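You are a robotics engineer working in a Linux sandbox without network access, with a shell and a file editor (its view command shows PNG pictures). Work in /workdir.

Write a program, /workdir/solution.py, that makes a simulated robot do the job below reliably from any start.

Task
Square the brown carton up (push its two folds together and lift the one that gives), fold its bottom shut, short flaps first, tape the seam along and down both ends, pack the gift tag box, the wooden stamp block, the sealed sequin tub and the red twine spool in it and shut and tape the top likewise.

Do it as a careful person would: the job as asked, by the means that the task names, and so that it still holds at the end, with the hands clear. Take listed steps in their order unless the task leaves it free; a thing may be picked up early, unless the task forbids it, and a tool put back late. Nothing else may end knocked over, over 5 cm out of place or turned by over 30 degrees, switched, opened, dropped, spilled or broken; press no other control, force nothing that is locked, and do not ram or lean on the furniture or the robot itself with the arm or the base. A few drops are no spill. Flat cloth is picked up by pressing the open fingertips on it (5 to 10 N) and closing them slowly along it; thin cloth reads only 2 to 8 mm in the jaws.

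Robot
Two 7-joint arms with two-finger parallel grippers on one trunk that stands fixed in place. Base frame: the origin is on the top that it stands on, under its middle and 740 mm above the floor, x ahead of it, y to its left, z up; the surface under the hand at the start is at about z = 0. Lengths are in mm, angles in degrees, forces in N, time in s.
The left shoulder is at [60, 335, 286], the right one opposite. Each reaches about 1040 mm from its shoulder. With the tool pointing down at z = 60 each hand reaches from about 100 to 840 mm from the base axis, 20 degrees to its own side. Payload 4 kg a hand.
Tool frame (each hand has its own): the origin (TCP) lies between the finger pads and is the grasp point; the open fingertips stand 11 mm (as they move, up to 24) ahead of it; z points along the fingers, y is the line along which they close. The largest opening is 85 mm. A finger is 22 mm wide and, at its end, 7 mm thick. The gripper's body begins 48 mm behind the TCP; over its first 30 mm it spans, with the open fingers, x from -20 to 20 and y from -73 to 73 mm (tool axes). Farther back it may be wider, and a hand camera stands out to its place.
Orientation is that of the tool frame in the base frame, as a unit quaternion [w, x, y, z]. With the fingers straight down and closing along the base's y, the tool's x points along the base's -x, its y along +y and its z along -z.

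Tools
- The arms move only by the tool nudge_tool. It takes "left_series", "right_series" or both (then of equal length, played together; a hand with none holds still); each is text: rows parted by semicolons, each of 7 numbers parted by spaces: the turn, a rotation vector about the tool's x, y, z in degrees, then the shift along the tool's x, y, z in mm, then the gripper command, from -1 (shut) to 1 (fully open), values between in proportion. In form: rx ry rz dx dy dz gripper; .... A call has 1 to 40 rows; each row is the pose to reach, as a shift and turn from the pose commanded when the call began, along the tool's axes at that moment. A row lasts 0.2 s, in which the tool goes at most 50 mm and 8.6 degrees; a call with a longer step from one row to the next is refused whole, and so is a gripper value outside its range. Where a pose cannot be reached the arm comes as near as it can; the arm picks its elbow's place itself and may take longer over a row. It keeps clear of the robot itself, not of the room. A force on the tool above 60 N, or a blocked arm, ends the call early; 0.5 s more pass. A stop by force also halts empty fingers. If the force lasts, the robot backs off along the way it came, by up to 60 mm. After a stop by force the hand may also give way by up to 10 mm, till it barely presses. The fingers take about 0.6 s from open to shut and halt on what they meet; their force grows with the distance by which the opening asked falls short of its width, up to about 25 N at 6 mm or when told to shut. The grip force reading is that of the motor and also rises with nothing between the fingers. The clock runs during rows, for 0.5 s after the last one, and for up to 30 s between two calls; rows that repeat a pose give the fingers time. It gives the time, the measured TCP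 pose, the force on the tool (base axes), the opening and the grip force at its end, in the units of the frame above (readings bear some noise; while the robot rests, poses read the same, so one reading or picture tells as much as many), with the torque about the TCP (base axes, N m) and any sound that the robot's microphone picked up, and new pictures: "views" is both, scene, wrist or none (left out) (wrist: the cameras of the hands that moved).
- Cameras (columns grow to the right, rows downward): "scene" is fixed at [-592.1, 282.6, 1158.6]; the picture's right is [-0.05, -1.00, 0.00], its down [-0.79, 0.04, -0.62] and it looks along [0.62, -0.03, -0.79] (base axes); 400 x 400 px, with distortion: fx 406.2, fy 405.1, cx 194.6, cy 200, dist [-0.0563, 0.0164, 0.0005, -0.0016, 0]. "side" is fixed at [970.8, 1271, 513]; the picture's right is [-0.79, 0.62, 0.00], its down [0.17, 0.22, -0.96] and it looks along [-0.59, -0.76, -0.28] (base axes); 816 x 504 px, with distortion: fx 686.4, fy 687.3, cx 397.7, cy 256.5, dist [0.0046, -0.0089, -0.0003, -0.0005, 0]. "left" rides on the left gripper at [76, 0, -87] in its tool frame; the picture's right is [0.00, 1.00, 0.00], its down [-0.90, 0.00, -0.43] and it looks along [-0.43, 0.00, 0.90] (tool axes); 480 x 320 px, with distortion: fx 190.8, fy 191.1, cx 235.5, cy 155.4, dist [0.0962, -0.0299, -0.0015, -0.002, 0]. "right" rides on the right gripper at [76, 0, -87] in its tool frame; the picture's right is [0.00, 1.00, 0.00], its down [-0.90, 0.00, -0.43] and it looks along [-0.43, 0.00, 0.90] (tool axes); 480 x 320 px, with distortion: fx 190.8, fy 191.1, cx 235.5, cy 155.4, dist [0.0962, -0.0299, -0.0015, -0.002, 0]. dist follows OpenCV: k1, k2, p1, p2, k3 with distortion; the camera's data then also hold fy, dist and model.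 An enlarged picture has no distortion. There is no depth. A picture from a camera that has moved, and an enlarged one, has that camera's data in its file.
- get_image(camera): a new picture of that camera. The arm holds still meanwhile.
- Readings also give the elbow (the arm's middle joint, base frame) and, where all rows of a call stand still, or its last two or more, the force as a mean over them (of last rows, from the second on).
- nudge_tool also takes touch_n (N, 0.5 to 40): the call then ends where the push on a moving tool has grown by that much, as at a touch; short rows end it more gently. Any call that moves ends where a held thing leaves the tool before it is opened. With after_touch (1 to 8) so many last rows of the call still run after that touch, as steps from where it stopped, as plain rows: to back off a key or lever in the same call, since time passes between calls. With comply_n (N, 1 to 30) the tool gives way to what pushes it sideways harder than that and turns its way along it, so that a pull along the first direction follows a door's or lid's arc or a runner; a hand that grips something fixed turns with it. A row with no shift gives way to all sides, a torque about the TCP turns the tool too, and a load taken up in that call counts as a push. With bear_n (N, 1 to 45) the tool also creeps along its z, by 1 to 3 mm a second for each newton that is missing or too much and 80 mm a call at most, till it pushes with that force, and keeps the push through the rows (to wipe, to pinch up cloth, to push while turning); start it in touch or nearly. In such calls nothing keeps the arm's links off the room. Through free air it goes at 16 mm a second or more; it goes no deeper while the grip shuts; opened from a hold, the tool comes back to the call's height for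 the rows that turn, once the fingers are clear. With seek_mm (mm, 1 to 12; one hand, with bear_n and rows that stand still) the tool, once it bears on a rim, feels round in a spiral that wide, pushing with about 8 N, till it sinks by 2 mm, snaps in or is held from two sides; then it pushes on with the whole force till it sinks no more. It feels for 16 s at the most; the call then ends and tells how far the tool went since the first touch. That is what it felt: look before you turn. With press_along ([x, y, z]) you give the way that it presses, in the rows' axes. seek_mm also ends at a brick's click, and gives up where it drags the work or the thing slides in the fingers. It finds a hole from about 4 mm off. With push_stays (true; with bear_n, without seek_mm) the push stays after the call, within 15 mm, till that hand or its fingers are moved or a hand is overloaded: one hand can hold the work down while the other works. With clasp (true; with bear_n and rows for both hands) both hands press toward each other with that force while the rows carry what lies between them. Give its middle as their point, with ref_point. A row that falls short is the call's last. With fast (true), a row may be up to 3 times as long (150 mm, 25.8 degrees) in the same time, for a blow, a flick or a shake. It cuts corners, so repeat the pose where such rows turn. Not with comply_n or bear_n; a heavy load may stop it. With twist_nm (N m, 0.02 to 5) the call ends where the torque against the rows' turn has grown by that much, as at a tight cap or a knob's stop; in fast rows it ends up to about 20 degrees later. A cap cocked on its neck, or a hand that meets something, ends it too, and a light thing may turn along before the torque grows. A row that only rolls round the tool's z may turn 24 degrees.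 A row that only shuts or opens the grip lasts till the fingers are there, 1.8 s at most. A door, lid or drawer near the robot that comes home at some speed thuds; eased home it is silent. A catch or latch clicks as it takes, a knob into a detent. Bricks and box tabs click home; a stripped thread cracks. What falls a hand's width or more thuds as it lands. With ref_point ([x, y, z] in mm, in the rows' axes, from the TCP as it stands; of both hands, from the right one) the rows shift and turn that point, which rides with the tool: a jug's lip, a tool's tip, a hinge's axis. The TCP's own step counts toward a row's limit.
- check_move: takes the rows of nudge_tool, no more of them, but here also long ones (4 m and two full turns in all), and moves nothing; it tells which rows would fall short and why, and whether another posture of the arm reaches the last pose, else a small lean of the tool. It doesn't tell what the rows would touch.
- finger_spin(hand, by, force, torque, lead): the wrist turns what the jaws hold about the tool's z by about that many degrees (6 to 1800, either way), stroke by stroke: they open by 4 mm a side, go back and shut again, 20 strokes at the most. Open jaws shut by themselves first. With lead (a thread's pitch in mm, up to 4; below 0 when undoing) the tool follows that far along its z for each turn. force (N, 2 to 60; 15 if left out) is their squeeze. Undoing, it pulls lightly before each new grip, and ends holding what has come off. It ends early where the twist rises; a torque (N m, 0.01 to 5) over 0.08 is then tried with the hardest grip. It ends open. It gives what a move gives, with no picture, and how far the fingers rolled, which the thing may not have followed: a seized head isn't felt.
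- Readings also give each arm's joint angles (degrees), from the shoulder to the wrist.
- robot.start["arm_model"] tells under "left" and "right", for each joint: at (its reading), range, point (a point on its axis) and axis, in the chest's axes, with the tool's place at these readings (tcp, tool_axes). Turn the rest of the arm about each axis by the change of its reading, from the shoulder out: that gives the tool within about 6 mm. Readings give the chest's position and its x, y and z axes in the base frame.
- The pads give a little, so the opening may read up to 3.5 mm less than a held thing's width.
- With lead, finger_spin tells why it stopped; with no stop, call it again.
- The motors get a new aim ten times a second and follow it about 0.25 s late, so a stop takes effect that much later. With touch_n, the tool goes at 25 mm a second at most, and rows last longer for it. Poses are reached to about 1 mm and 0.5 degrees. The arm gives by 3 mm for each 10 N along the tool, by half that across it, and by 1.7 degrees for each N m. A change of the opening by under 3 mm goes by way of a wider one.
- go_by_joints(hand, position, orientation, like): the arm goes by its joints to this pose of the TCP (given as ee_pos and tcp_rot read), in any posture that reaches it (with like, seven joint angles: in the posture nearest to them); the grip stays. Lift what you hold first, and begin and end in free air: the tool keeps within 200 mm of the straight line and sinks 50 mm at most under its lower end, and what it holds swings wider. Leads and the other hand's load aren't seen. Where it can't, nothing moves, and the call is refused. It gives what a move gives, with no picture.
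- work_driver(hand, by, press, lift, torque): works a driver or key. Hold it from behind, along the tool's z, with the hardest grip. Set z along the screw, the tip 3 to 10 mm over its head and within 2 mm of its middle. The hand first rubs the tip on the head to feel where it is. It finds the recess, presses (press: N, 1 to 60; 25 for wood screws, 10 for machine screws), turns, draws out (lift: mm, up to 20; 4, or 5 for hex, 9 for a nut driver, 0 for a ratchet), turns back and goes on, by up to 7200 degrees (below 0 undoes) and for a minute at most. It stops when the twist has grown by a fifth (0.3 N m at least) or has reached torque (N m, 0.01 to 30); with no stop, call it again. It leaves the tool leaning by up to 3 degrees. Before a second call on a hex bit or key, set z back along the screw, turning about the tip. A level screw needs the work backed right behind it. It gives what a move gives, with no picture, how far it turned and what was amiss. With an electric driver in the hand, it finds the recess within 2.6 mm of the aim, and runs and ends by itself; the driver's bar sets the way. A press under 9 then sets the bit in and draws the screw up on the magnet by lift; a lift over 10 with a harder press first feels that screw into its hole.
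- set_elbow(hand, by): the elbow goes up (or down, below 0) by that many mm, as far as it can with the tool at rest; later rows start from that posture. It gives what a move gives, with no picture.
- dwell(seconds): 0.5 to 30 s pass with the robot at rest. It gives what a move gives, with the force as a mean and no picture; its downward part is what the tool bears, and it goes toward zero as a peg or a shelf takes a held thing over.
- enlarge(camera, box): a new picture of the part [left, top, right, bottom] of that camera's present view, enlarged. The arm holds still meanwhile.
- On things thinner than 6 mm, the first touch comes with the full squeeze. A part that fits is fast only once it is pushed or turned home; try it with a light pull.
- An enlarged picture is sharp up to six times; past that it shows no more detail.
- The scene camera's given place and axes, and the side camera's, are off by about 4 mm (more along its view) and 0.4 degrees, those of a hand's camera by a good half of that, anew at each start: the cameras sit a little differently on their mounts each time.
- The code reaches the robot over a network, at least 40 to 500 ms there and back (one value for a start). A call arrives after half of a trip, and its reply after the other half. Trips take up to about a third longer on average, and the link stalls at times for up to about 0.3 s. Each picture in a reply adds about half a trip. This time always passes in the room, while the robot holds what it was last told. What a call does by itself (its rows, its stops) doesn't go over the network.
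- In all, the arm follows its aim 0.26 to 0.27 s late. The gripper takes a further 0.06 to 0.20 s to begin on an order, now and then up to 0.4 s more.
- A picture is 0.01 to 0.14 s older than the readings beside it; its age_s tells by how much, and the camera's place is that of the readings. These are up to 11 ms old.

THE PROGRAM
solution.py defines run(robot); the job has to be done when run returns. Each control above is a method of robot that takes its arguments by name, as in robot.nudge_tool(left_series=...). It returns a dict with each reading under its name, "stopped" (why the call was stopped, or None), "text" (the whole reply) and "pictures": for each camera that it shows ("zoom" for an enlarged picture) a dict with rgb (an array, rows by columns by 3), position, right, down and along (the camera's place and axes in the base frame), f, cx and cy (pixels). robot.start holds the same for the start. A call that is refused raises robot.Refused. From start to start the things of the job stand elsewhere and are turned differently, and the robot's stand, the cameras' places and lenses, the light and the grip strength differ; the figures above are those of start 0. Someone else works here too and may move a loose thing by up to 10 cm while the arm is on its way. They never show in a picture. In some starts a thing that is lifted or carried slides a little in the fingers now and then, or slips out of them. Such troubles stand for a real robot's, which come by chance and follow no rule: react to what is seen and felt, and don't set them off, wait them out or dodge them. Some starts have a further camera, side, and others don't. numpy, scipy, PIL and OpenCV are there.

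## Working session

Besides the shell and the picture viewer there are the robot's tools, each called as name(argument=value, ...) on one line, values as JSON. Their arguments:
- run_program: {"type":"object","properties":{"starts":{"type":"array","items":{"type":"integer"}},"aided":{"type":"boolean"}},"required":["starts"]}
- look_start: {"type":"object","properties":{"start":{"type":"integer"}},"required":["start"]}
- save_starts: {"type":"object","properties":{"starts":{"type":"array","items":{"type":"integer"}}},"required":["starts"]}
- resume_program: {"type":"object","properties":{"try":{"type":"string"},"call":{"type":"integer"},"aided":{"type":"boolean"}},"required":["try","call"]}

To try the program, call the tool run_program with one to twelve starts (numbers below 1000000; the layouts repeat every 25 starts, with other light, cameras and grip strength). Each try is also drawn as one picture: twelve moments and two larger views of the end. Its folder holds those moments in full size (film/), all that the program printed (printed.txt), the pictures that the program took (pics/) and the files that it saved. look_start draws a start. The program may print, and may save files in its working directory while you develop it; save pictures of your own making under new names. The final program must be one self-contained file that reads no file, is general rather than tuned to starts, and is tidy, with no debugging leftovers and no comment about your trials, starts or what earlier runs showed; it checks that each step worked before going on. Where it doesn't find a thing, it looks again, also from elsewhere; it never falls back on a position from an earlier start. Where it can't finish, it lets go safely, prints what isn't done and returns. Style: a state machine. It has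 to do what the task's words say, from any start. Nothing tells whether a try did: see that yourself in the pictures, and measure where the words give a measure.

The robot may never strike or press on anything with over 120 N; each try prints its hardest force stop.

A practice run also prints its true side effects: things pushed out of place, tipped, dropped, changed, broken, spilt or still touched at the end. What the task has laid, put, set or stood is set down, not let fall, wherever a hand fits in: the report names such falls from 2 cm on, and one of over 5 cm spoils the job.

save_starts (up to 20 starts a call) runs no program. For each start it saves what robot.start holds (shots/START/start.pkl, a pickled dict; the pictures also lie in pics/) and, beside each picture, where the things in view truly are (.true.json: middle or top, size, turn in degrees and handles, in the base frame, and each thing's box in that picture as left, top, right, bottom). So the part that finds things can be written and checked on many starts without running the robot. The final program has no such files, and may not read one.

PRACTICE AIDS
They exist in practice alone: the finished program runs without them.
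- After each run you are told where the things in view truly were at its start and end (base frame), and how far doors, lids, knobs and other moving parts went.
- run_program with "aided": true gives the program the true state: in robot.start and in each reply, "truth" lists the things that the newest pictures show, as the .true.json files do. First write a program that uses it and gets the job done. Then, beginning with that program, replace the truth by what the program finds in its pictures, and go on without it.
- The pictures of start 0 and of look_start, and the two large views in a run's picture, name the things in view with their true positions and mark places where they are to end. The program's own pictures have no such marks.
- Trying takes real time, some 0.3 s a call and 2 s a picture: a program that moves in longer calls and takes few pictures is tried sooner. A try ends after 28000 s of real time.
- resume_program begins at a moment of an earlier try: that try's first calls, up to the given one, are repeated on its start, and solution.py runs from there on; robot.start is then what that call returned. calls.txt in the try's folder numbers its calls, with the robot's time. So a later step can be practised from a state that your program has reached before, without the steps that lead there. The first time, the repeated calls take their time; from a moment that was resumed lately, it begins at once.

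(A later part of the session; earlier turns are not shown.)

View /workdir/dev/m.png

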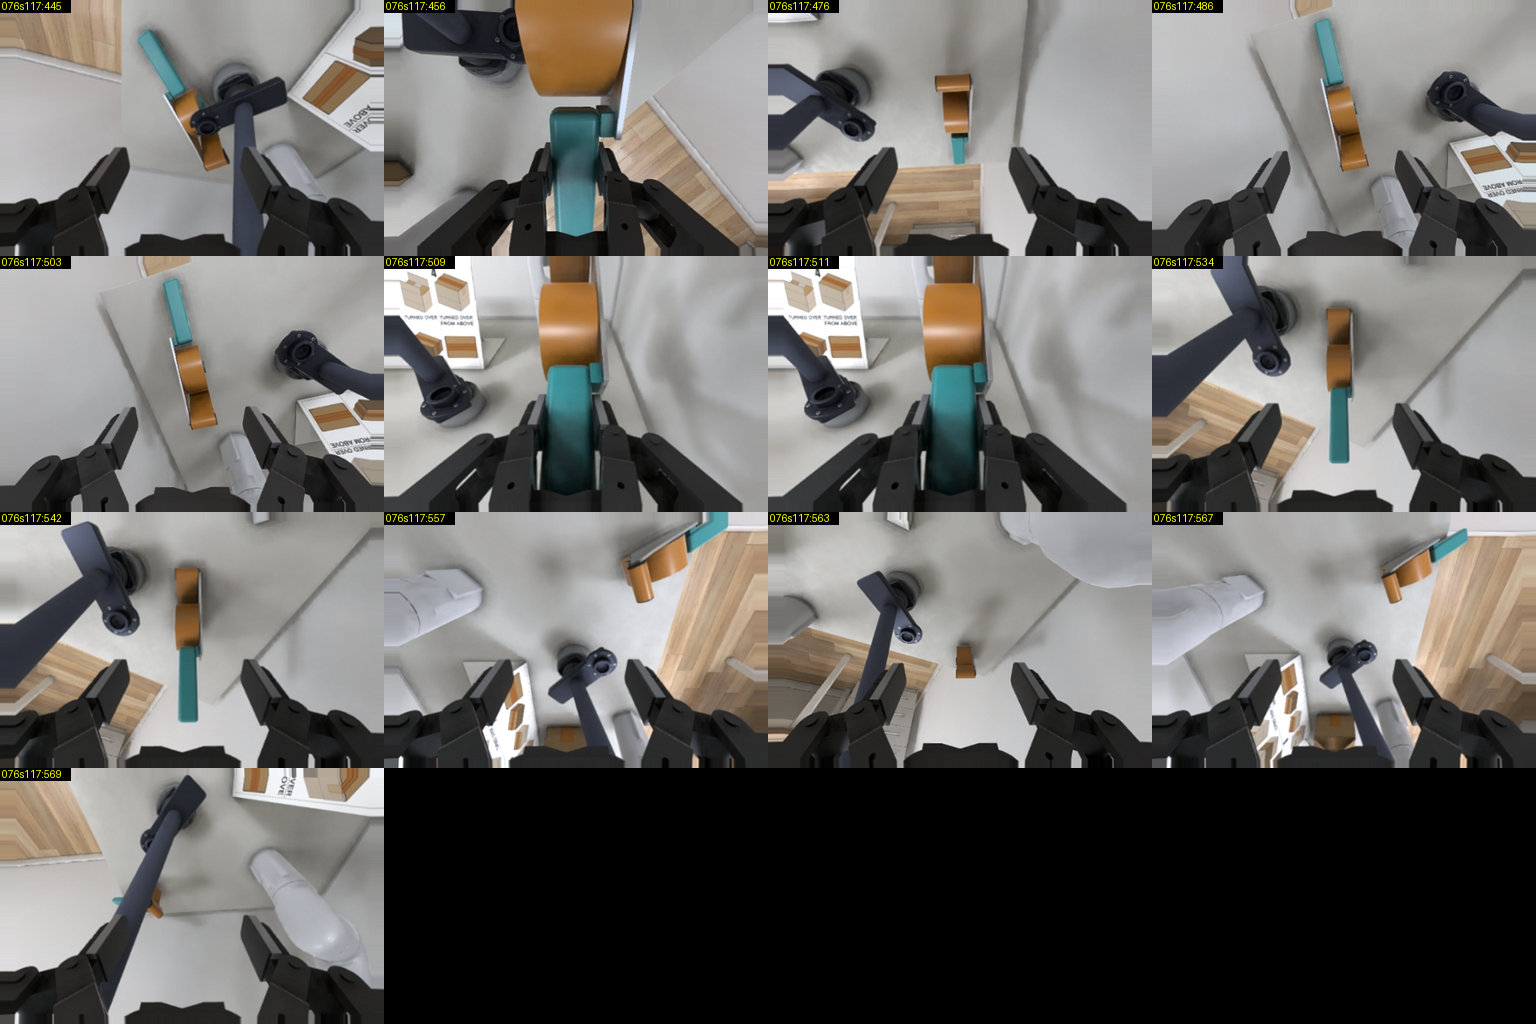

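```bash
cd /workdir && grep -v "truth\|seen leaflet\|seen carton" runs/076_start117/log.txt | cut -c1-170 | awk '/^#46[2-9]|^#47[0-4]|^#48[4-9]|^#490|^#51[2-9]|^#520|^#539|^#54[0-8]/'; cat src/c_rig.py
```

```text
#462 t1161 g r [-207.6 -150.8  223.3] F [-0.5  0.6  1.2] w34 [ -20  -43 -130   75  156  -96    0]  
#463 t1162 n r [-235.1 -147.3  238.8] F [ 0.4 -0.5  0.4] w34 [ -14  -38 -131   78  159  -91    0]  
#464 t1163 g r [-235.8 -147.3  239.2] F [0.7 0.  1.1] w34 [ -15  -37 -134   78  160  -90   -2]  
#465 t1164 n r [-309.9 -130.1  305.6] F [ 0.   0.3 -0.6] w34 [   1  -24 -130   84  162  -83    5]  
#466 t1166 g r [-309.7 -130.1  305.7] F [-0.6 -0.1  0. ] w34 [   0  -23 -131   84  162  -82    4]  
#467 t1168 n r [-259.4 -100.7  161.4] F [ 0.4 -0.5  0. ] w34 [  -5  -28 -134  108  157  -56   17]  
#468 t1170 n r [-259.2 -101.   133.9] F [0.1 0.  0.1] w34 [  -6  -31 -135  110  153  -52   20]  
#469 t1172 n r [-259.2 -101.   133.9] F [ 0.3 -0.8  0.3] w52 [  -6  -31 -135  110  153  -52   20]  
#470 t1174 n r [-258.6 -102.9  313.9] F [-0.6  0.4  0. ] w52 [   0  -18 -129   90  166  -81    8]  
#471 t1205 n l [ 142.8 -519.   312. ] F [-0.1  0.1 -0.4] w86 [  82  -45  -81   90  -28   94 -114]  
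#472 t1237 n r [-339.8 -286.   481.1] F [ 0.9  0.8 -0.3] w52 [   1  -19 -128   67  155  -69   -7]  
#473 t1244 n l [-222.6   15.8  324.8] F [ 0.1  0.2 -0.4] w86 [ 96  36 -34  58  18  91 -82]  
#474 t1245 g l [-222.4   17.5  326.7] F [ 0.7 -0.3 -0.5] w86 [ 90  40 -49  57  28  94 -88]  
#484 t1276 n r [-256.4  -97.3  301.8] F [-0.1  1.  -0.1] w85 [ -13  -12 -148   95   -7   74  -14]  
#485 t1277 g r [-254.8  -97.9  301.3] F [-0.4  0.   0.5] w85 [ -19  -12 -156   95   -5   74  -15]  
#487 t1291 n l [-258.2 -158.3  155.1] F [0.1 0.4 0.7] w52 [   8 -105  -67   72  -44   83  -70]  
#488 t1293 g l [-259.5 -155.8  154.9] F [ 0.6  0.6 -0.5] w52 [ 10 -96 -83  72 -29  76 -80]  
#489 t1294 n l [-258.5 -156.3   95.2] F [-0.1  0.1  0.3] w52 [  10 -101  -85   70  -31   76  -84]  
#490 t1296 n l [-259.4 -156.    66.7] F [-0.4 -0.8  0.9] w52 [   9 -104  -86   69  -33   76  -86]  stopped in row 2 (left hand): touch
#512 t1379 n r [-24.8 293.4 343.3] F [ 0.2 -0.2  0.4] w85 [ -33  -12 -124  122   31   95    4]  
#513 t1381 g r [-24.8 293.2 341.5] F [0.4 0.2 0.7] w85 [ -24  -16 -110  122   30   92   10]  
#514 t1382 n r [  2.  331.1 329.5] F [ 0.1  0.2 -0.2] w85 [-33 -13 -97 117  26  86   4]  
#515 t1383 n r [ 10.8 344.  331.3] F [ 0.1 -0.4  0.1] w85 [-36 -12 -95 116  26  85   1]  
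#516 t1385 g r [ 10.5 343.8 330.9] F [ 0.8 -0.4  0.3] w85 [-34 -19 -87 116  22  81   9]  
#517 t1386 n r [ 33.2 408.7 351.1] F [-0.6  0.3 -0.3] w85 [-37 -15 -72 111  22  77   2]  
#518 t1387 g r [ 32.5 409.1 351.1] F [0.1 0.3 0.5] w85 [-41 -19 -71 111  18  75   8]  
#519 t1390 n l [-267.6  -64.6  307.2] F [-0.4  0.4  0.6] w34 [-31 -53 -97  55 -53 105 -76]  
#520 t1393 n l [-208.5  -65.6  160.8] F [ 0.3 -0.4  0.6] w34 [-22 -59 -97  86 -57  85 -60]  
#540 t1447 n l [-155.3   27.7  304. ] F [-0.1  0.2  1.1] w85 [  95   26  -21   75    9   80 -100]  
#541 t1449 g l [-154.1   29.   301.2] F [-0.4  1.   0.2] w85 [  83   30  -44   75   21   82 -110]  
#543 t1466 n l [-189.5  -97.   241.6] F [-0.1  0.  -0.4] w52 [  19  -76  -73  111  -54   49 -150]  
#544 t1468 n l [-187.2  -97.8  181.6] F [ 0.4 -0.6  0.1] w52 [  20  -81  -80  115  -59   44 -152]  
#545 t1470 n l [-203.8  -60.1  152.2] F [1.1 1.1 0.7] w52 [  13  -81  -86  115  -67   38 -146]  
#546 t1473 n l [-204.2  -60.   151.4] F [ 0.1 -0.5  0.4] w0 [  13  -81  -86  114  -67   38 -146]  
#548 t1479 n l [-203.9  -58.5  272.2] F [ 0.5  0.5 -0.9] w0 [  14  -72  -73  108  -53   48 -146]  
# ---------------------------------------------------------------------------------------------- moving the arms

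class Hand:
    """One arm and its gripper: what was last read, what was last asked for and what it carries."""

    def __init__(self, name, start):
        self.name, self.chain, self.eye = name, Chain(start, name), Eye()
        self.load, self.weight = None, 0.0
        self.read(start)
        self.pose, self.opening = self.measured, min(self.width, OPEN)
        if name in start['pictures']:
            self.eye.sight(start['pictures'][name], self.measured, self.width)

    def read(self, reply):
        w, x, y, z = reply[self.name + '_tcp_rot']
        self.measured = vec(*reply[self.name + '_ee_pos']), Rotation.from_quat([x, y, z, w]).as_matrix()
        self.force = vec(*reply[self.name + '_contact_force']) + UP * self.weight
        self.width = reply[self.name + '_width']
        self.q = vec(*reply[self.name + '_joint angles'])

    def shape(self, opening=None):
        balls = hand_balls(self.width if opening is None else opening)
        return balls if self.load is None else np.r_[balls, self.load]

    def usual(self, q):
        """Which postures lie on the one side of the wrist or shoulder that this arm works on."""
        return q[:, 5] > -5 if self.name == 'left' else (q[:, 1] < 0) & (q[:, 2] < 0)


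class Rig:
    """Both arms, moved by absolute poses. A pose is (position, orientation) or (position, orientation, opening)."""

    def __init__(self, robot):
        self.robot = robot
        self.left, self.right = Hand('left', robot.start), Hand('right', robot.start)
        self.scenery, self.bench = {}, None
        self.heard = []
        self.rng = np.random.default_rng(0)

    def call(self, control, **arguments):
        try:
            reply = getattr(self.robot, control)(**arguments)
        except self.robot.Refused as refusal:
            raise NoWay(f'{control} was refused: {refusal}') from None
        if 'left_ee_pos' in reply:
            self.left.read(reply)
            self.right.read(reply)
        for sounds in re.findall(r'heard: (.*)', reply['text']):
            self.heard += re.findall(r'[a-z]+', sounds)
        return reply

    def wait(self, seconds):
        self.call('dwell', seconds=seconds)

    def sight(self, hand):
        picture = self.call('get_image', camera=hand.name)['pictures'][hand.name]
        return hand.eye.sight(picture, hand.measured, hand.width)

    def move(self, paths, mm=45, deg=8, **options):
        """Takes each hand through its poses, in step and along straight lines. Tells whether a touch ended it."""
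        while True:
            rows = self.rows(paths, mm, deg)
            total = len(next(iter(rows.values())))
            done, touched = self.play({hand: series[:40] for hand, series in rows.items()}, options)
            if touched or done == total:
                return touched
            paths = {hand: series[done:] for hand, series in rows.items()}

    def go(self, hand, *poses, **options):
        return self.move({hand: poses}, **options)

    def grip(self, hand, opening):
        self.go(hand, (*hand.pose, opening), (*hand.pose, opening))

    def elbow_to(self, hand, height):
        self.call('set_elbow', hand=hand.name, by=float(height - hand.chain.forward(hand.q)[2][0, 3, 2]))

    @staticmethod
    def rows(paths, mm, deg):
        rows = {hand: [(*hand.pose, hand.opening)] for hand in paths}
        for poses in zip(*paths.values()):
            count = max(step_count(rows[hand][-1], pose, mm + 1e-6, deg + 1e-6) for hand, pose in zip(paths, poses))
            for series, pose in zip(rows.values(), poses):
                opening = pose[2] if len(pose) > 2 else series[-1][2]
                series += [(*step, opening) for step in steps(series[-1], pose, count)]
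        return {hand: series[1:] for hand, series in rows.items()}

    def play(self, rows, options):
        """One call of the arms. Gives the number of rows that are done and whether a touch ended it."""
        def text(hand, row):
            position, orientation = hand.pose
            numbers = *turn_between(orientation, row[1]), *(row[0] - position) @ orientation, row[2] / OPEN * 2 - 1
            return ' '.join(f'{number:.3f}' for number in numbers)

        series = {hand.name + '_series': ';'.join(text(hand, row) for row in rows[hand]) for hand in rows}
        reply = self.call('nudge_tool', **series, **options)
        stop, done = reply['stopped'] or '', len(next(iter(rows.values())))
        stop_row = re.search(r'stopped in row (\d+)', stop)
        if stop_row:
            done = min(done, int(stop_row[1]))
        short = any(float(mm) > 6 or float(deg) > 4
                    for mm, deg in re.findall(r'short by ([\d.]+) mm and ([\d.]+) deg', reply['text']))
        for hand in rows:
            *pose, hand.opening = rows[hand][done - 1]
            hand.pose = hand.measured if stop or short or norm(hand.force) < 2 else tuple(pose)
            if 'bear_n' in options and not stop:
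                hand.pose = shifted(hand.measured, -GIVE * hand.force)
        if stop:
            self.left.pose, self.right.pose = self.left.measured, self.right.measured
        for hand in (self.left, self.right):
            if hand.load is not None and (hand.width < EMPTY or 'held thing left' in stop and hand.name + ' hand' in stop):
                raise Trouble('the load slipped out of the fingers')
        if stop and 'as much as was asked' not in stop and 'held thing left' not in stop:
            raise Trouble(stop.split(';')[0])
        if short:
            raise NoWay('a pose is out of reach')
        return done, 'as much as was asked' in stop

    def other(self, hand):
        return self.right if hand is self.left else self.left

    def obstacles(self, hand, ignoring=()):
        """What the arm can meet. Where the hands work side by side, the 'other hand' alone may be ignored."""
        other = self.other(hand)
        solids = [*TRUNK, other.chain.pedestal, *sum(self.scenery.values(), [])]
        if 'other arm' not in ignoring:
            (centres,), radii = other.chain.balls(other.q, other.shape())
            solids += [Balls(centres[:WRIST], radii[:WRIST], 'other arm'),
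                       Balls(centres[WRIST:], radii[WRIST:], 'other arm', slice(2, WRIST)),
                       Balls(centres[WRIST:], radii[WRIST:], 'other hand', slice(WRIST, None))]
        return [solid for solid in solids if solid.name not in ignoring]

    def rate(self, hand, poses, ignoring=(), shape=None, like=None, later=()):
        """Postures at the first pose, best first, each with the room that it keeps while it follows the rest."""
        chain, obstacles = hand.chain, [*self.obstacles(hand, ('bench', *ignoring)), *later]
        if shape is None:
            shape = hand.shape(max((pose[2] for pose in poses if len(pose) > 2), default=None))
        q, there = chain.follow(poses[0], hand.q if like is None else like, 20)
        spread = chain.postures(poses[0]) if like is None else q[:0]
        first = q = np.r_[spread[hand.usual(spread)], q[there]]
        room = np.full(len(q), 50.0)
        for pose in track(poses):
            if not len(q):
                break
            q, there = chain.follow(pose, q, 5)
            room = np.minimum.reduce([room, chain.clearance(q, shape, obstacles), chain.slack(q) * 2.5])
            alive = there & (room > -30)
            q, first, room = q[alive], first[alive], room[alive]
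        order = np.argsort(.08 * norm(first - hand.q, axis=1) - room)
        return [(first[i], room[i]) for i in order]

    def best(self, hand, choices, enough=20, least=-15, **options):
        """The number of the first list of poses that leaves enough room, else of the one that leaves most."""
        most, found = least, None
        for number, poses in enumerate(choices):
            room = max((room for _, room in self.rate(hand, poses, **options)), default=-math.inf)
            if room >= enough:
                return number
            if room > most:
                most, found = room, number
        return found

    def choose(self, hand, choices, **options):
        number = self.best(hand, choices, **options)
        if number is None:
            raise NoWay(f'the {hand.name} hand cannot get there')
        return choices[number]

    def pair(self, paths, ignoring):
        """A posture for each arm at its first pose, such that both can follow the rest in step and stay apart."""
        firsts, rooms, ways = [], [], []
        for hand, poses in paths.items():
            rated = self.rate(hand, poses, (*ignoring, 'other arm'))[:30]
            if not rated:
                raise NoWay(f'the {hand.name} hand cannot get there')
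            q, room = map(np.array, zip(*rated))
            firsts.append(q)
            rooms.append(room)
            way = [q := hand.chain.follow(pose, q, 8)[0] for pose in poses]
            ways.append([hand.chain.balls(q, hand.shape()) for q in way[::len(way) // 8 + 1] + way[-1:]])
        room = np.minimum.outer(*rooms)
        for (centres, radii), (others, other_radii) in zip(*ways):
            gaps = norm(centres[:, None, :, None] - others[:, None], axis=-1) - np.add.outer(radii, other_radii)
            gaps[..., WRIST:, WRIST:] = math.inf
            room = np.minimum(room, gaps.min((2, 3)) - 15)
        costs = np.add.outer(*[.08 * norm(q - hand.q, axis=1) for hand, q in zip(paths, firsts)]) - room
        return [q[i] for q, i in zip(firsts, np.unravel_index(costs.argmin(), costs.shape))]

    def travel(self, hand, poses, **options):
        """Takes the hand round all obstacles to the first pose, in a posture that suits the poses after it.

        A load is carried by a short way, low, and over the bench rather than over the floor.
        """
        chain, obstacles, goals, loaded = hand.chain, self.obstacles(hand), [], hand.load is not None
        opening = poses[0][2] if len(poses[0]) > 2 else hand.opening
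        shape = np.r_[hand.shape(), hand_balls(opening)[len(HAND_BALLS):]]
        rated = self.rate(hand, poses, **options)
        least = np.clip(max((room for _, room in rated), default=0) - 10, -12, 20)
        for goal, room in rated:
            if room >= least and all(np.abs(goal - other).max() > 25 for other in goals):
                goals.append(goal)
        extra = vec(*[10 * solid.name.startswith('other') for solid in obstacles], 0)

        def spare(q):
            return (chain.gaps(q, shape, obstacles).min(2).T - margins).min(1)

        def carried(q):
            """Where the load is, and how far inside the bench's edges."""
            position, orientation, _, _ = chain.forward(q)
            middle = position + orientation @ hand.load[:, :3].mean(0)
            return middle, -self.bench.local(middle)[:, :2].max(1)

        def free(q):
            good = (spare(q) > 0) & (chain.forward(q)[0][:, 2] < 680) & (chain.slack(q) > slack)
            return good & (carried(q)[1] > inland) if loaded else good

        def cost(paths):
            middle, inside = (part.reshape(*paths.shape[:2], -1) for part in carried(paths.reshape(-1, 7)))
            toll = np.maximum(middle[:, 1:, 2], 130) / 200 + np.maximum(170 - inside[:, 1:, 0], 0) / 60
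            joints = norm(np.diff(paths, axis=1), axis=2) ** 2 / 10 + np.maximum(8 - chain.slack(paths[:, 1:]), 0)
            return (joints + toll * norm(np.diff(middle, axis=1), axis=2)).sum(1)

        stages = [(16, 700, 60), (12, 2000, 30)] * loaded + [(22, 400, -1e3), (14, 1000, -1e3), (10, 4000, -1e3)]
        for (most, attempts, inland), goal in itertools.product(stages, goals[:4]):
            ends = np.array([hand.q, goal])
            margins = np.minimum(most + extra, chain.gaps(ends, shape, obstacles).min((1, 2)) - 1)
            slack = min(1, *chain.slack(ends) - 1)
            inland = min(inland, *carried(ends)[1] - 5) if loaded else inland
            path = joint_path(hand.q, goal, free, chain.limits * .97, attempts, self.rng)
            if path:
                path = eased(path, free, cost, self.rng) if loaded else path
                return self.trace(hand, path, (*poses[0][:2], opening), lambda q: spare(q)[0] > -6)
        raise NoWay(f'no free way for the {hand.name} arm')

    def trace(self, hand, path, goal, safe):
        """Follows a path of postures by rows, and sets the elbow right wherever the rows would let it stray."""
        chain = hand.chain
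        postures = np.concatenate([np.linspace(a, b, int(np.abs(b - a).max()) + 2)[1:] for a, b in zip(path, path[1:])])
        poses = [(*pose, goal[2]) for pose in zip(*chain.forward(postures)[:2])][:-1] + [goal]
        marks, last = [], hand.pose
        for i, pose in enumerate(poses):
            if i + 1 == len(poses) or step_count(last, poses[i + 1], 46, 8) > 1 or i - ([0] + marks)[-1] > 12:
                marks.append(i)
                last = pose
        while marks:
            q, count = hand.q, 0
            for i in marks:
                q, there = chain.follow(poses[i], q, 6)
                stray = np.abs(q - postures[i]).max()
                if count and (not there[0] or stray > 30 or stray > 5 and (chain.slack(q)[0] < 4 or not safe(q))):
                    break
                count += 1
            self.go(hand, *[poses[i] for i in marks[:count]], mm=49, deg=8.5)
            i, marks = marks[count - 1], marks[count:]
            if np.abs(hand.q - postures[i]).max() > 6:
                x, y, z, w = Rotation.from_matrix(poses[i][1]).as_quat().tolist()
                self.call('go_by_joints', hand=hand.name, position=poses[i][0].tolist(), orientation=[w, x, y, z],
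                          like=postures[i].tolist())
                hand.pose = hand.measured
```

View /workdir/runs/076_start117/film.png

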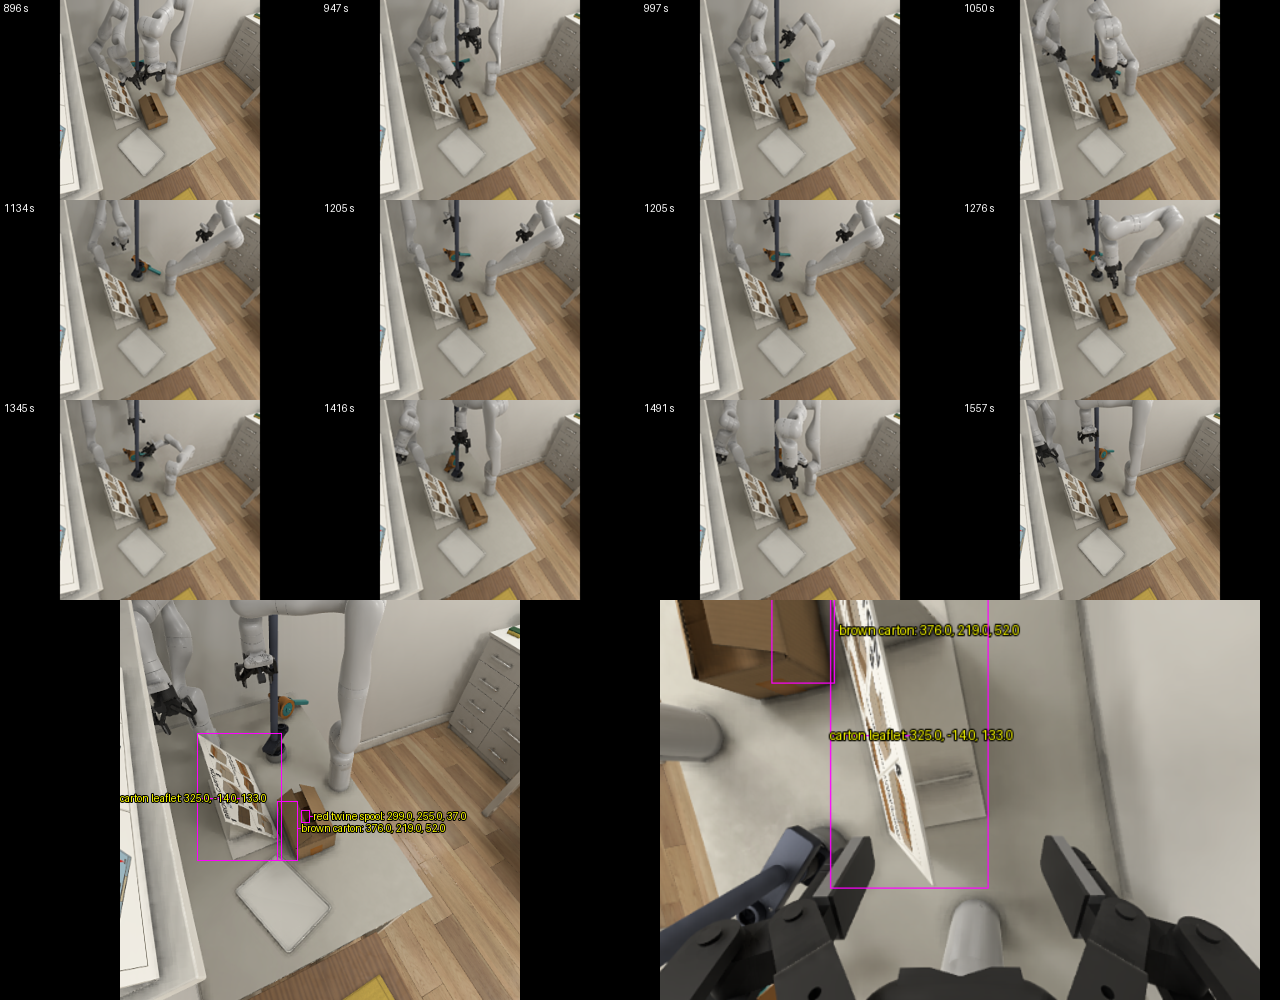

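```bash
cd /workdir && cat src/e_vision.py
```

```text
# ---------------------------------------------------------------------------------------------- seeing
# A thing is found by laying the outline of its model over the edges in a picture. A model is a list of convex
# parts, back to front, each with its colour and its corners in the thing's own frame.

# Hue and saturation. 'bare' is whatever is not wood, and 'line' stands for a thin dark line. A part that has no
# colour only hides what is behind it.
COLOURS = {'card': (60, .33), 'print': (60, .16), 'wood': (63, .24), 'tape': (57, .6), 'teal': (-151, .5),
           'pink': (-2, .3), 'red': (25, .7), 'bare': (60, .2)}


class Sight:
    """A picture freed of distortion and colour cast."""

    def __init__(self, picture):
        self.position = vec(*picture['position'])
        self.axes = vec(picture['right'], picture['down'], picture['along']).T
        self.focal, self.centre = vec(picture['f'], picture.get('fy', picture['f'])), vec(picture['cx'], picture['cy'])
        rgb = picture['rgb'].astype(np.float32)
        if picture.get('dist') is not None:
            lens = np.r_[np.c_[np.diag(self.focal), self.centre], [UP]]
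            maps = cv2.initUndistortRectifyMap(lens, vec(*picture['dist']), None, lens, rgb.shape[1::-1], cv2.CV_32FC1)
            rgb = cv2.remap(rgb, *maps, cv2.INTER_LINEAR, borderMode=cv2.BORDER_REPLICATE)
        pixels = rgb[::4, ::4].reshape(-1, 3)
        pixels = pixels[(pixels.mean(1) > pixels.mean() * .8) & (pixels.max(1) < 252)]
        spread = np.ptp(pixels, axis=1) / pixels.mean(1)
        self.rgb = rgb / np.median(pixels[spread < np.percentile(spread, 15) + .1], 0)
        red, green, blue = np.moveaxis(cv2.GaussianBlur(self.rgb, (0, 0), .6), 2, 0)
        self.light = (red + green + blue) / 3
        self.chroma = np.dstack([red - green, (red + green) / 2 - blue]) / (self.light[..., None] + .12)
        black = ((self.light < .42) & (norm(self.chroma, axis=2) < .13)).astype(np.uint8)
        black = cv2.morphologyEx(black, cv2.MORPH_OPEN, np.ones((7, 7)))
        self.clear = 1 - cv2.dilate(black, np.ones((9, 9))).astype(np.float32)     # not hidden by the robot

    def pixels(self, points):
        local = (points - self.position) @ self.axes
        return self.centre + self.focal * local[..., :2] / np.maximum(local[..., 2:], 1)

    def on_level(self, pixels, height):
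        rays = np.c_[(pixels - self.centre) / self.focal, np.ones(len(pixels))] @ self.axes.T
        return self.position + rays * (height - self.position[2]) / rays[:, 2:]

    def tint(self, colour):
        """How much of that colour each pixel has, from 0 to 1."""
        if colour == 'line':
            around = cv2.morphologyEx(self.light, cv2.MORPH_CLOSE, np.ones((7, 7)))
            plain = cv2.dilate(norm(self.chroma, axis=2), np.ones((3, 3))) < .15
            return np.clip((1 - self.light / (around + 1e-3)) * 7, 0, 1) * plain
        hue, saturation = COLOURS[colour]
        along, across = self.chroma @ heading(hue)[:2], np.abs(self.chroma @ heading(hue + 90)[:2])
        share = np.clip((along - 1.5 * across) / saturation, 0, 1).astype(np.float32)
        return 1 - share if colour == 'bare' else share

    def edges(self, colour, blur):
        """For each pixel, the step out of that colour across and down, and the strength of a line."""
        soft = cv2.GaussianBlur(self.tint(colour), (0, 0), blur)
        down, across = np.gradient(soft * -2.5 * math.hypot(blur, 1))
        ridge = (soft - cv2.GaussianBlur(soft, (0, 0), 2 * blur + 2)) * math.hypot(blur, 1.5)
        layers = (0 * soft, 0 * soft, ridge) if colour == 'line' else (across, down, 0 * soft)
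        return np.dstack(layers) * self.clear[..., None]

    @staticmethod
    def sample(image, pixels):
        """The image at a table of pixels; 0 outside it."""
        return cv2.remap(image, np.clip(pixels, -9, 9e3).astype(np.float32), None, cv2.INTER_LINEAR)

    def share(self, colour, points):
        """The mean tint at those of the points that are in view, or None if few are."""
        pixels = self.pixels(points)[None]
        clear = self.sample(self.clear, pixels) > .9
        return self.sample(self.tint(colour), pixels)[clear].mean() if clear.mean() > .5 else None


class Eye:
    """A hand's camera. It sits a little off its given place, and the open fingertips in its pictures tell by how much."""

    EDGES = vec([[10.6, 43.2, 9.6], [10.6, 46.5, 9.6], [0, 0, 1]], [[9, 42.5, 9.6], [-9, 42.5, 9.6], [0, -.7, 0]],
                [[-11.4, 42.5, 7], [-11.4, 42.5, -18], [0, -.7, 0]])        # of a pad: from, to, outward

    def __init__(self):
        self.slips = []

    def sight(self, picture, pose, opening):
        sight = Sight(picture)
        if opening > OPEN - 1.5 and len(self.slips) < 9:
            self.gauge(sight, pose)
        if self.slips:
            sight.position += pose[1] @ np.median(self.slips, 0)
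        return sight

    def gauge(self, sight, pose):
        first, last, outward = np.r_[self.EDGES, self.EDGES * [1, -1, 1]].transpose(1, 0, 2)
        sides, slip = [(np.linspace(first, last, 8) + side * outward).reshape(-1, 3) for side in (1, -1)], np.zeros(3)
        for reach in (9, 1.5):
            slips = slip + vec(*itertools.product(np.linspace(-reach, reach, 19), repeat=3))
            outside, inside = (sight.sample(sight.light, sight.pixels(pose[0] + (side - slips[:, None]) @ pose[1].T))
                               for side in sides)
            contrast = np.maximum(outside - inside, 0).reshape(len(slips), 8, 6).mean(1)
            best = np.sqrt(contrast).sum(1).argmax()
            slip = slips[best]
        if contrast[best].min() > .16:
            self.slips.append(slip)


class Outline:
    """Points along the edges that a model shows from the camera's place."""

    def __init__(self, sight, parts, spot, spacing):
        corners = [spot.place(points) for _, points in parts]
        pixels = [sight.pixels(points).astype(np.float32) for points in corners]
        hulls = [cv2.convexHull(points, returnPoints=False)[:, 0] for points in pixels]
        starts, rows = np.cumsum([0] + [len(points) for points in corners]), []
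        for part, (points, ring) in enumerate(zip(pixels, hulls)):
            for a, b in zip(ring, np.roll(ring, -1)):
                span = points[b] - points[a]
                count = min(40, round(norm(span) / spacing + .2))
                rows += [(part, starts[part] + a, starts[part] + b, (i + .5) / count, *unit((span[1], -span[0])))
                         for i in range(count)]
        rows = vec(*rows).reshape(-1, 6)
        self.ends, self.along, self.normals = rows[:, 1:3].astype(int), rows[:, 3:4], rows[:, 4:]
        owner, colours = rows[:, 0].astype(int), np.array([colour for colour, _ in parts])
        outside = sight.pixels(self.points(parts, spot)) + 1.5 * self.normals
        shown = colours[owner] != ''
        for part, (points, ring) in enumerate(zip(pixels, hulls)):
            spans = np.roll(points[ring], -1, 0) - points[ring]
            inside = ((outside[:, None] - points[ring]) * spans[:, ::-1] * [1, -1]).sum(2).max(1) < 0
            shown &= ~(inside & (owner != part) & ((owner < part) | (colours[owner] == colours[part])))
        self.ends, self.along, self.normals = self.ends[shown], self.along[shown], self.normals[shown]
        self.colours = colours[owner[shown]]

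    def points(self, parts, spot):
        corners = spot.place(np.concatenate([points for _, points in parts]))
        return corners[self.ends[:, 0]] * (1 - self.along) + corners[self.ends[:, 1]] * self.along

    def strength(self, edges, pixels):
        """How well the picture's edges agree with the outline's points when these lie at a table of pixels."""
        strength = np.zeros(pixels.shape[:2], np.float32)
        for colour, image in edges.items():
            own = self.colours == colour
            if own.any():
                weights = np.c_[self.normals[own], np.ones(own.sum())].astype(np.float32)
                strength[:, own] = np.einsum('ijk,jk->ij', Sight.sample(image, pixels[:, own]), weights)
        return strength


def search(sight, parts, guess, reach, turn, blur=2.5):
    """The likeliest places of a model within so many mm and degrees of a guess."""
    edges = {colour: sight.edges(colour, blur) for colour in {colour for colour, _ in parts if colour}}
    corners = np.concatenate([points for _, points in parts])
    step = max(1.3 * blur * norm(guess.place(corners.mean(0)) - sight.position) / sight.focal[0], reach / 55)
    grid = np.array(list(itertools.product(*[np.arange(-int(reach / step), int(reach / step) + 1) * step] * 2, [0])))
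    grid = grid[norm(grid, axis=1) <= reach]
    turns = math.ceil(math.radians(turn) * norm(corners[:, :2], axis=1).max() / step / 1.5)
    found = []
    for yaw in guess.yaw + np.linspace(-turn, turn, 2 * min(turns, 30) + 1):
        spot = Spot(guess.centre, yaw)
        outline = Outline(sight, parts, spot, 4 * blur)
        strength = outline.strength(edges, sight.pixels(outline.points(parts, spot) + grid[:, None]))
        scores = strength.sum(1) * (1 - .15 * norm(grid, axis=1) / reach)
        found.append((scores.max(), Spot(guess.centre + grid[scores.argmax()], yaw)))
    places = []
    for _, spot in sorted(found, key=lambda entry: -entry[0]):
        if not any(spot.near(other, 3 * step, 15) for other in places):
            places.append(spot)
    return places[:3]


class Match:
    """A model drawn onto the edges near a first place. Its shape may change by about the slack of each value."""

    def __init__(self, sight, model, spot, shape=(), slack=()):
        edges = {colour: sight.edges(colour, 1) for colour in {colour for colour, _ in model(*shape) if colour}}
        values = first = vec(*spot.centre[:2], spot.yaw, *shape)
        prior = np.diag(1 / vec(40, 40, 20, *slack) ** 2)

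        def pixels(values):
            return sight.pixels(outline.points(model(*values[3:]), Spot(values[:2], values[2])))

        for window in (7, 5, 4, 3, 2, 2):
            outline = Outline(sight, model(*values[3:]), Spot(values[:2], values[2]), 4)
            now, offsets = pixels(values), np.arange(-2 * window, 2 * window + .1, .25)
            strength = outline.strength(edges, now + offsets[:, None, None] * outline.normals)
            best = (strength * np.exp(-(offsets[:, None] / window) ** 2 / 3)).argmax(0)
            near = strength * (np.abs(offsets[:, None] - offsets[best]) < 1.6)
            misses = offsets[near.argmax(0)]
            weights = np.clip(near.max(0) * 5 - 1, 0, 1) / (1 + (2 * misses / window) ** 2) ** 2
            rates = np.array([((pixels(values + change) - now) * outline.normals).sum(1) / .1
                              for change in np.eye(len(values)) * .1])
            known = (rates * weights) @ rates.T / 4 + prior
            values = values + np.linalg.solve(known, (rates * weights) @ misses / 4 + prior @ (first - values))
        agree = (np.abs(misses) < 1.8) & (near.max(0) > .25)
        self.spot, self.shape, self.count = Spot(values[:2], values[2]), values[3:], agree.sum()
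        self.share = self.count / max((sight.sample(sight.clear, now[None]) > .9).sum(), 1)
        self.whole = self.count / max(len(now), 1)
        self.doubt = np.sqrt(np.diag(np.linalg.inv(known)))
        self.worth = self.count * self.share


def matches(sight, model, guess, reach=130, turn=36, shape=(), slack=(), blur=2.5):
    return [Match(sight, model, spot, shape, slack) for spot in search(sight, model(*shape), guess, reach, turn, blur)]


def best_of(candidates, share=.6, doubt=2.0):
    """The best match, if it is good enough: that share of its edges is seen, and they fix its place."""
    best = max(candidates, key=lambda found: found.worth, default=None)
    return best if best and best.share >= share and best.doubt[:2].max() < doubt else None


def patches(sight, colour, height, least, most):
    """The middles of the patches of a colour that cover so many square mm if they lie at that height."""
    mask = (sight.tint(colour) * sight.clear > .55).astype(np.uint8)
    _, _, stats, pixels = cv2.connectedComponentsWithStats(mask)
    points = sight.on_level(pixels, height)
    depths = (points - sight.position) @ sight.axes[:, 2]
    areas = stats[:, cv2.CC_STAT_AREA] * (depths / sight.focal[0]) ** 2
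    return [points[i] for i in np.argsort(-areas) if i and least < areas[i] < most and 0 < depths[i] < 900][:3]


def bench_model():
    return [('bare', box((-900, 0), (-700, 0), [0]))]


def leaflet_model():
    """The drawings on the leaflet's board."""
    def carton(low, high):
        return (-45, high), (-15, high + 21), (45, high), (45, low), (15, low - 22), (-45, low)

    rows = ([((-44, 238), (40, 205), (40, 146), (-44, 178)), carton(169, 241), carton(181, 241), carton(185, 240)],
            [carton(48, 97), carton(57, 87), carton(57, 87), ((-44, 97), (46, 97), (46, 32), (-44, 32))])
    return [('print', vec(*[(148 - 100 * column - x, LEAFLET[1][1] - up * cos(LEAFLET_SLOPE), up * sin(LEAFLET_SLOPE))
                            for x, up in drawing])) for row in rows for column, drawing in enumerate(row)]


def sleeve_model(opened):
    """The carton lying on a long wall, opened from flat by that angle."""
    wall = box((-LONG_WALL / 2, LONG_WALL / 2), FLAT[1], [2])
    return [('card', np.r_[wall, wall + vec(-SHORT_WALL * cos(opened), 0, SHORT_WALL * sin(opened) + 5)])]


def tray_model():
    corners = [vec(x * (TRAY[0][1] - 11), y * (TRAY[1][1] - 11), 6) for x in (1, -1) for y in (1, -1)]
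    return [('line', np.concatenate([corner + drum(0, 0, 10, 0)[::3] for corner in corners]))]


def gun_model(side, *lie):
    """The tape gun as it shows when it lies so, with that side up."""
    colours = {'handle': 'teal', 'roll': 'tape', 'roller': 'tape', 'hub': 'teal', 'under hub': 'teal', 'plate': ''}
    names = [('hub',), ('roller',), ('under hub', 'plate'), ('roller',)][side]
    origin, frame = gun_frame(Spot((0, 0), 0), lie or LIES_FLAT)
    return [(colours[name], origin + GUN_PARTS[name] @ frame.T) for name in ('handle', 'roll', *names)]


def item_model(item, base=TRAY_FLOOR):
    length, width, height = item.size
    if item.colour == 'red':
        return [('red', drum(0, 0, width / 2 - 2, base + 3, base + height)), ('card', drum(0, 0, width / 2, base + height))]
    if item.round:
        return [(item.colour, drum(0, 0, width / 2, base, base + height))]
    return [(item.colour, box((-length / 2, length / 2), (-width / 2, width / 2), (base, base + height)))]


def carton_model(stance, flaps, rolled=0.0, middle=None):
    """The carton in that stance and rolled on by an angle, its left, right, front and back flaps folded in by so much."""
    def flap(hinge, inward, half, angle):
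        edge = hinge + FLAP * (inward * sin(angle) + UP * cos(angle))
        outer, along = 2 * (UP * sin(angle) - inward * cos(angle)), half * vec(-inward[1], inward[0], 0)
        return vec(*[end + along * way + outer * face for end in (hinge, edge) for way in (1, -1) for face in (1, -1)])

    low = -OPEN_END if stance in ('tube', 'bottom up') else -LID
    parts = [box((-HALF_LENGTH - 1, HALF_LENGTH + 1), (-HALF_WIDTH - 1, HALF_WIDTH + 1), (low, LID))]
    for side, short, long in zip((1, -1), flaps[:2], flaps[2:]):
        parts += [flap(vec(side * (HALF_LENGTH - 1), 0, SHORT_HINGE), vec(-side, 0, 0), SHORT_WALL / 2 - 2, short),
                  flap(vec(0, side * (HALF_WIDTH - 1), LONG_HINGE), vec(0, -side, 0), LONG_WALL / 2, long)]
    turn = rot((1, 0, 0), rolled - 90 * (stance in ('tube', 'on its side')))
    return [('card', part @ turn.T + UP * (middle or STANCES[stance][0])) for part in parts]


def find_bench(sight, feet):
    """The bench, by its front edge and its left end. The robot's feet stand on it."""
    found = matches(sight, bench_model, Spot(sight.position, bearing(feet[0] - feet[1]) - 20), 520, 55, blur=3.5)
    return best_of((match for match in found if match.count > 36 and match.doubt[:2].max() < 4
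                    and match.spot.local(feet)[:, :2].max() < -30), 0, 4)


def find_leaflet(sight, guess, reach=130):
    return best_of(matches(sight, leaflet_model, guess, reach, blur=2), .5)


def find_sleeve(sight, guess, reach=130, angles=(0,)):
    """The carton lying on a long wall, opened by about one of the angles."""
    return best_of((match for angle in angles for match in
                    matches(sight, sleeve_model, guess, reach, shape=[angle], slack=[3 + 9 * (angle > 0)])), .55)


def find_tray(sight, guess=None):
    """The tray near a guess, or else round the things on it."""
    if guess:
        return best_of(matches(sight, tray_model, guess, blur=2), .45)
    points = [point for colour in ('pink', 'teal') for point in patches(sight, colour, 45, 600, 7000)[:1]]
    return best_of((match for point in points for match in matches(sight, tray_model, Spot(point, 0), 140, 90, blur=2)), .45)


def find_gun(sight, guess, handled):
    """The tape gun, flat near a guess or else by a patch of its colour. Once handled it may lie in any way: its shape."""
    def flat(guess, *more):
        return matches(sight, functools.partial(gun_model, 0), guess, *more)

    found = guess and best_of((match for match in flat(guess) if match.whole > .5), .7)
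    if found:
        return found
    candidates = [match for point in patches(sight, 'teal', 45, 1200, 7000) for match in flat(Spot(point, 0), 150, 180)]
    if not handled:
        return best_of(candidates, .5)
    for lie in GUN_LIES:
        side, height = side_up(lie), gun_frame(Spot((0, 0), 0), lie)[0][2] + 14
        for point in patches(sight, 'teal', height, 500, 7000):
            reach, slack = (70, (5, 5, 2.5)) if side else (150, (8, 8, 8))
            for match in matches(sight, functools.partial(gun_model, side), Spot(point, 0), reach, 180, lie, slack):
                match.worth *= .85
                candidates.append(match)
    found = best_of(candidates, .6, 5)
    return found if found and found.whole > .5 else None


def find_hold(sight, hand, hold):
    """The hand's pose on the tape gun that it holds, which was about hold."""
    level = gun_frame(Spot((0, 0), 0), LIES_FLAT)
    hand, camera = placed(level, hold), seen_from(hand, (sight.position, sight.axes))
    sight.position, sight.axes = placed(hand, camera)

    def model(raised, lift):
        return [(colour, (part - level[0]) @ rot(Y, raised) + level[0] + UP * lift) for colour, part in gun_model(0)]

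    found = best_of((Match(sight, model, Spot((0, 0), 0), (raised, -raised / 2), (5, 4)) for raised in (0, 6, -6, 12, -12)), .5, 4)
    if not found:
        return None
    raised, lift = found.shape
    return seen_from((found.spot.at(z=level[0][2] + lift), found.spot.axes @ rot(Y, -raised)), hand)


def find_item(sight, item, guess, reach=130, base=TRAY_FLOOR):
    return best_of(matches(sight, lambda: item_model(item, base), guess, reach, item.symmetry / 2, blur=1.5), .5, 3)


def find_carton(sight, guess, stance, flaps):
    """The squared carton in that stance. Each flap is tried at every angle where it can come to rest."""
    def model(*flaps):
        return carton_model(stance, flaps)

    def slack(flaps):
        return [3 if angle in (0, 90) else 9 for angle in flaps]

    found = best_of(matches(sight, model, guess, shape=flaps, slack=slack(flaps)), .35, 4)
    if found and stance in SHUTTING:
        for index, angle in ((index, angle) for index, rests in enumerate(FLAP_RESTS) for angle in rests):
            if angle != flaps[index]:
                others = (*flaps[:index], angle, *flaps[index + 1:])
                other = Match(sight, model, found.spot, others, slack(others))
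                if other.share > found.share + .05:
                    found, flaps = other, others
    return found if found and found.share > .55 else None


def find_tilt(sight, spot, height, stance):
    """By how much the carton between the hands is rolled past that stance; 0 if the picture does not tell."""
    def model(rolled, middle):
        return carton_model(stance, (0,) * 4, rolled, middle)

    found = best_of((Match(sight, model, spot, (rolled, height), (10, 10)) for rolled in range(-16, 17, 8)), .65, 4)
    return found.shape[0] if found else 0


def taped(sight, points, aside):
    """Whether a strip runs through the points whose colour differs from that of the card to either side of it."""
    middle, *sides = (sight.sample(sight.chroma, sight.pixels(points + by)[None])[0] for by in (0, aside, -aside))
    return (np.minimum(*[norm(middle - side, axis=1) for side in sides]) > .07).mean() > .7
```

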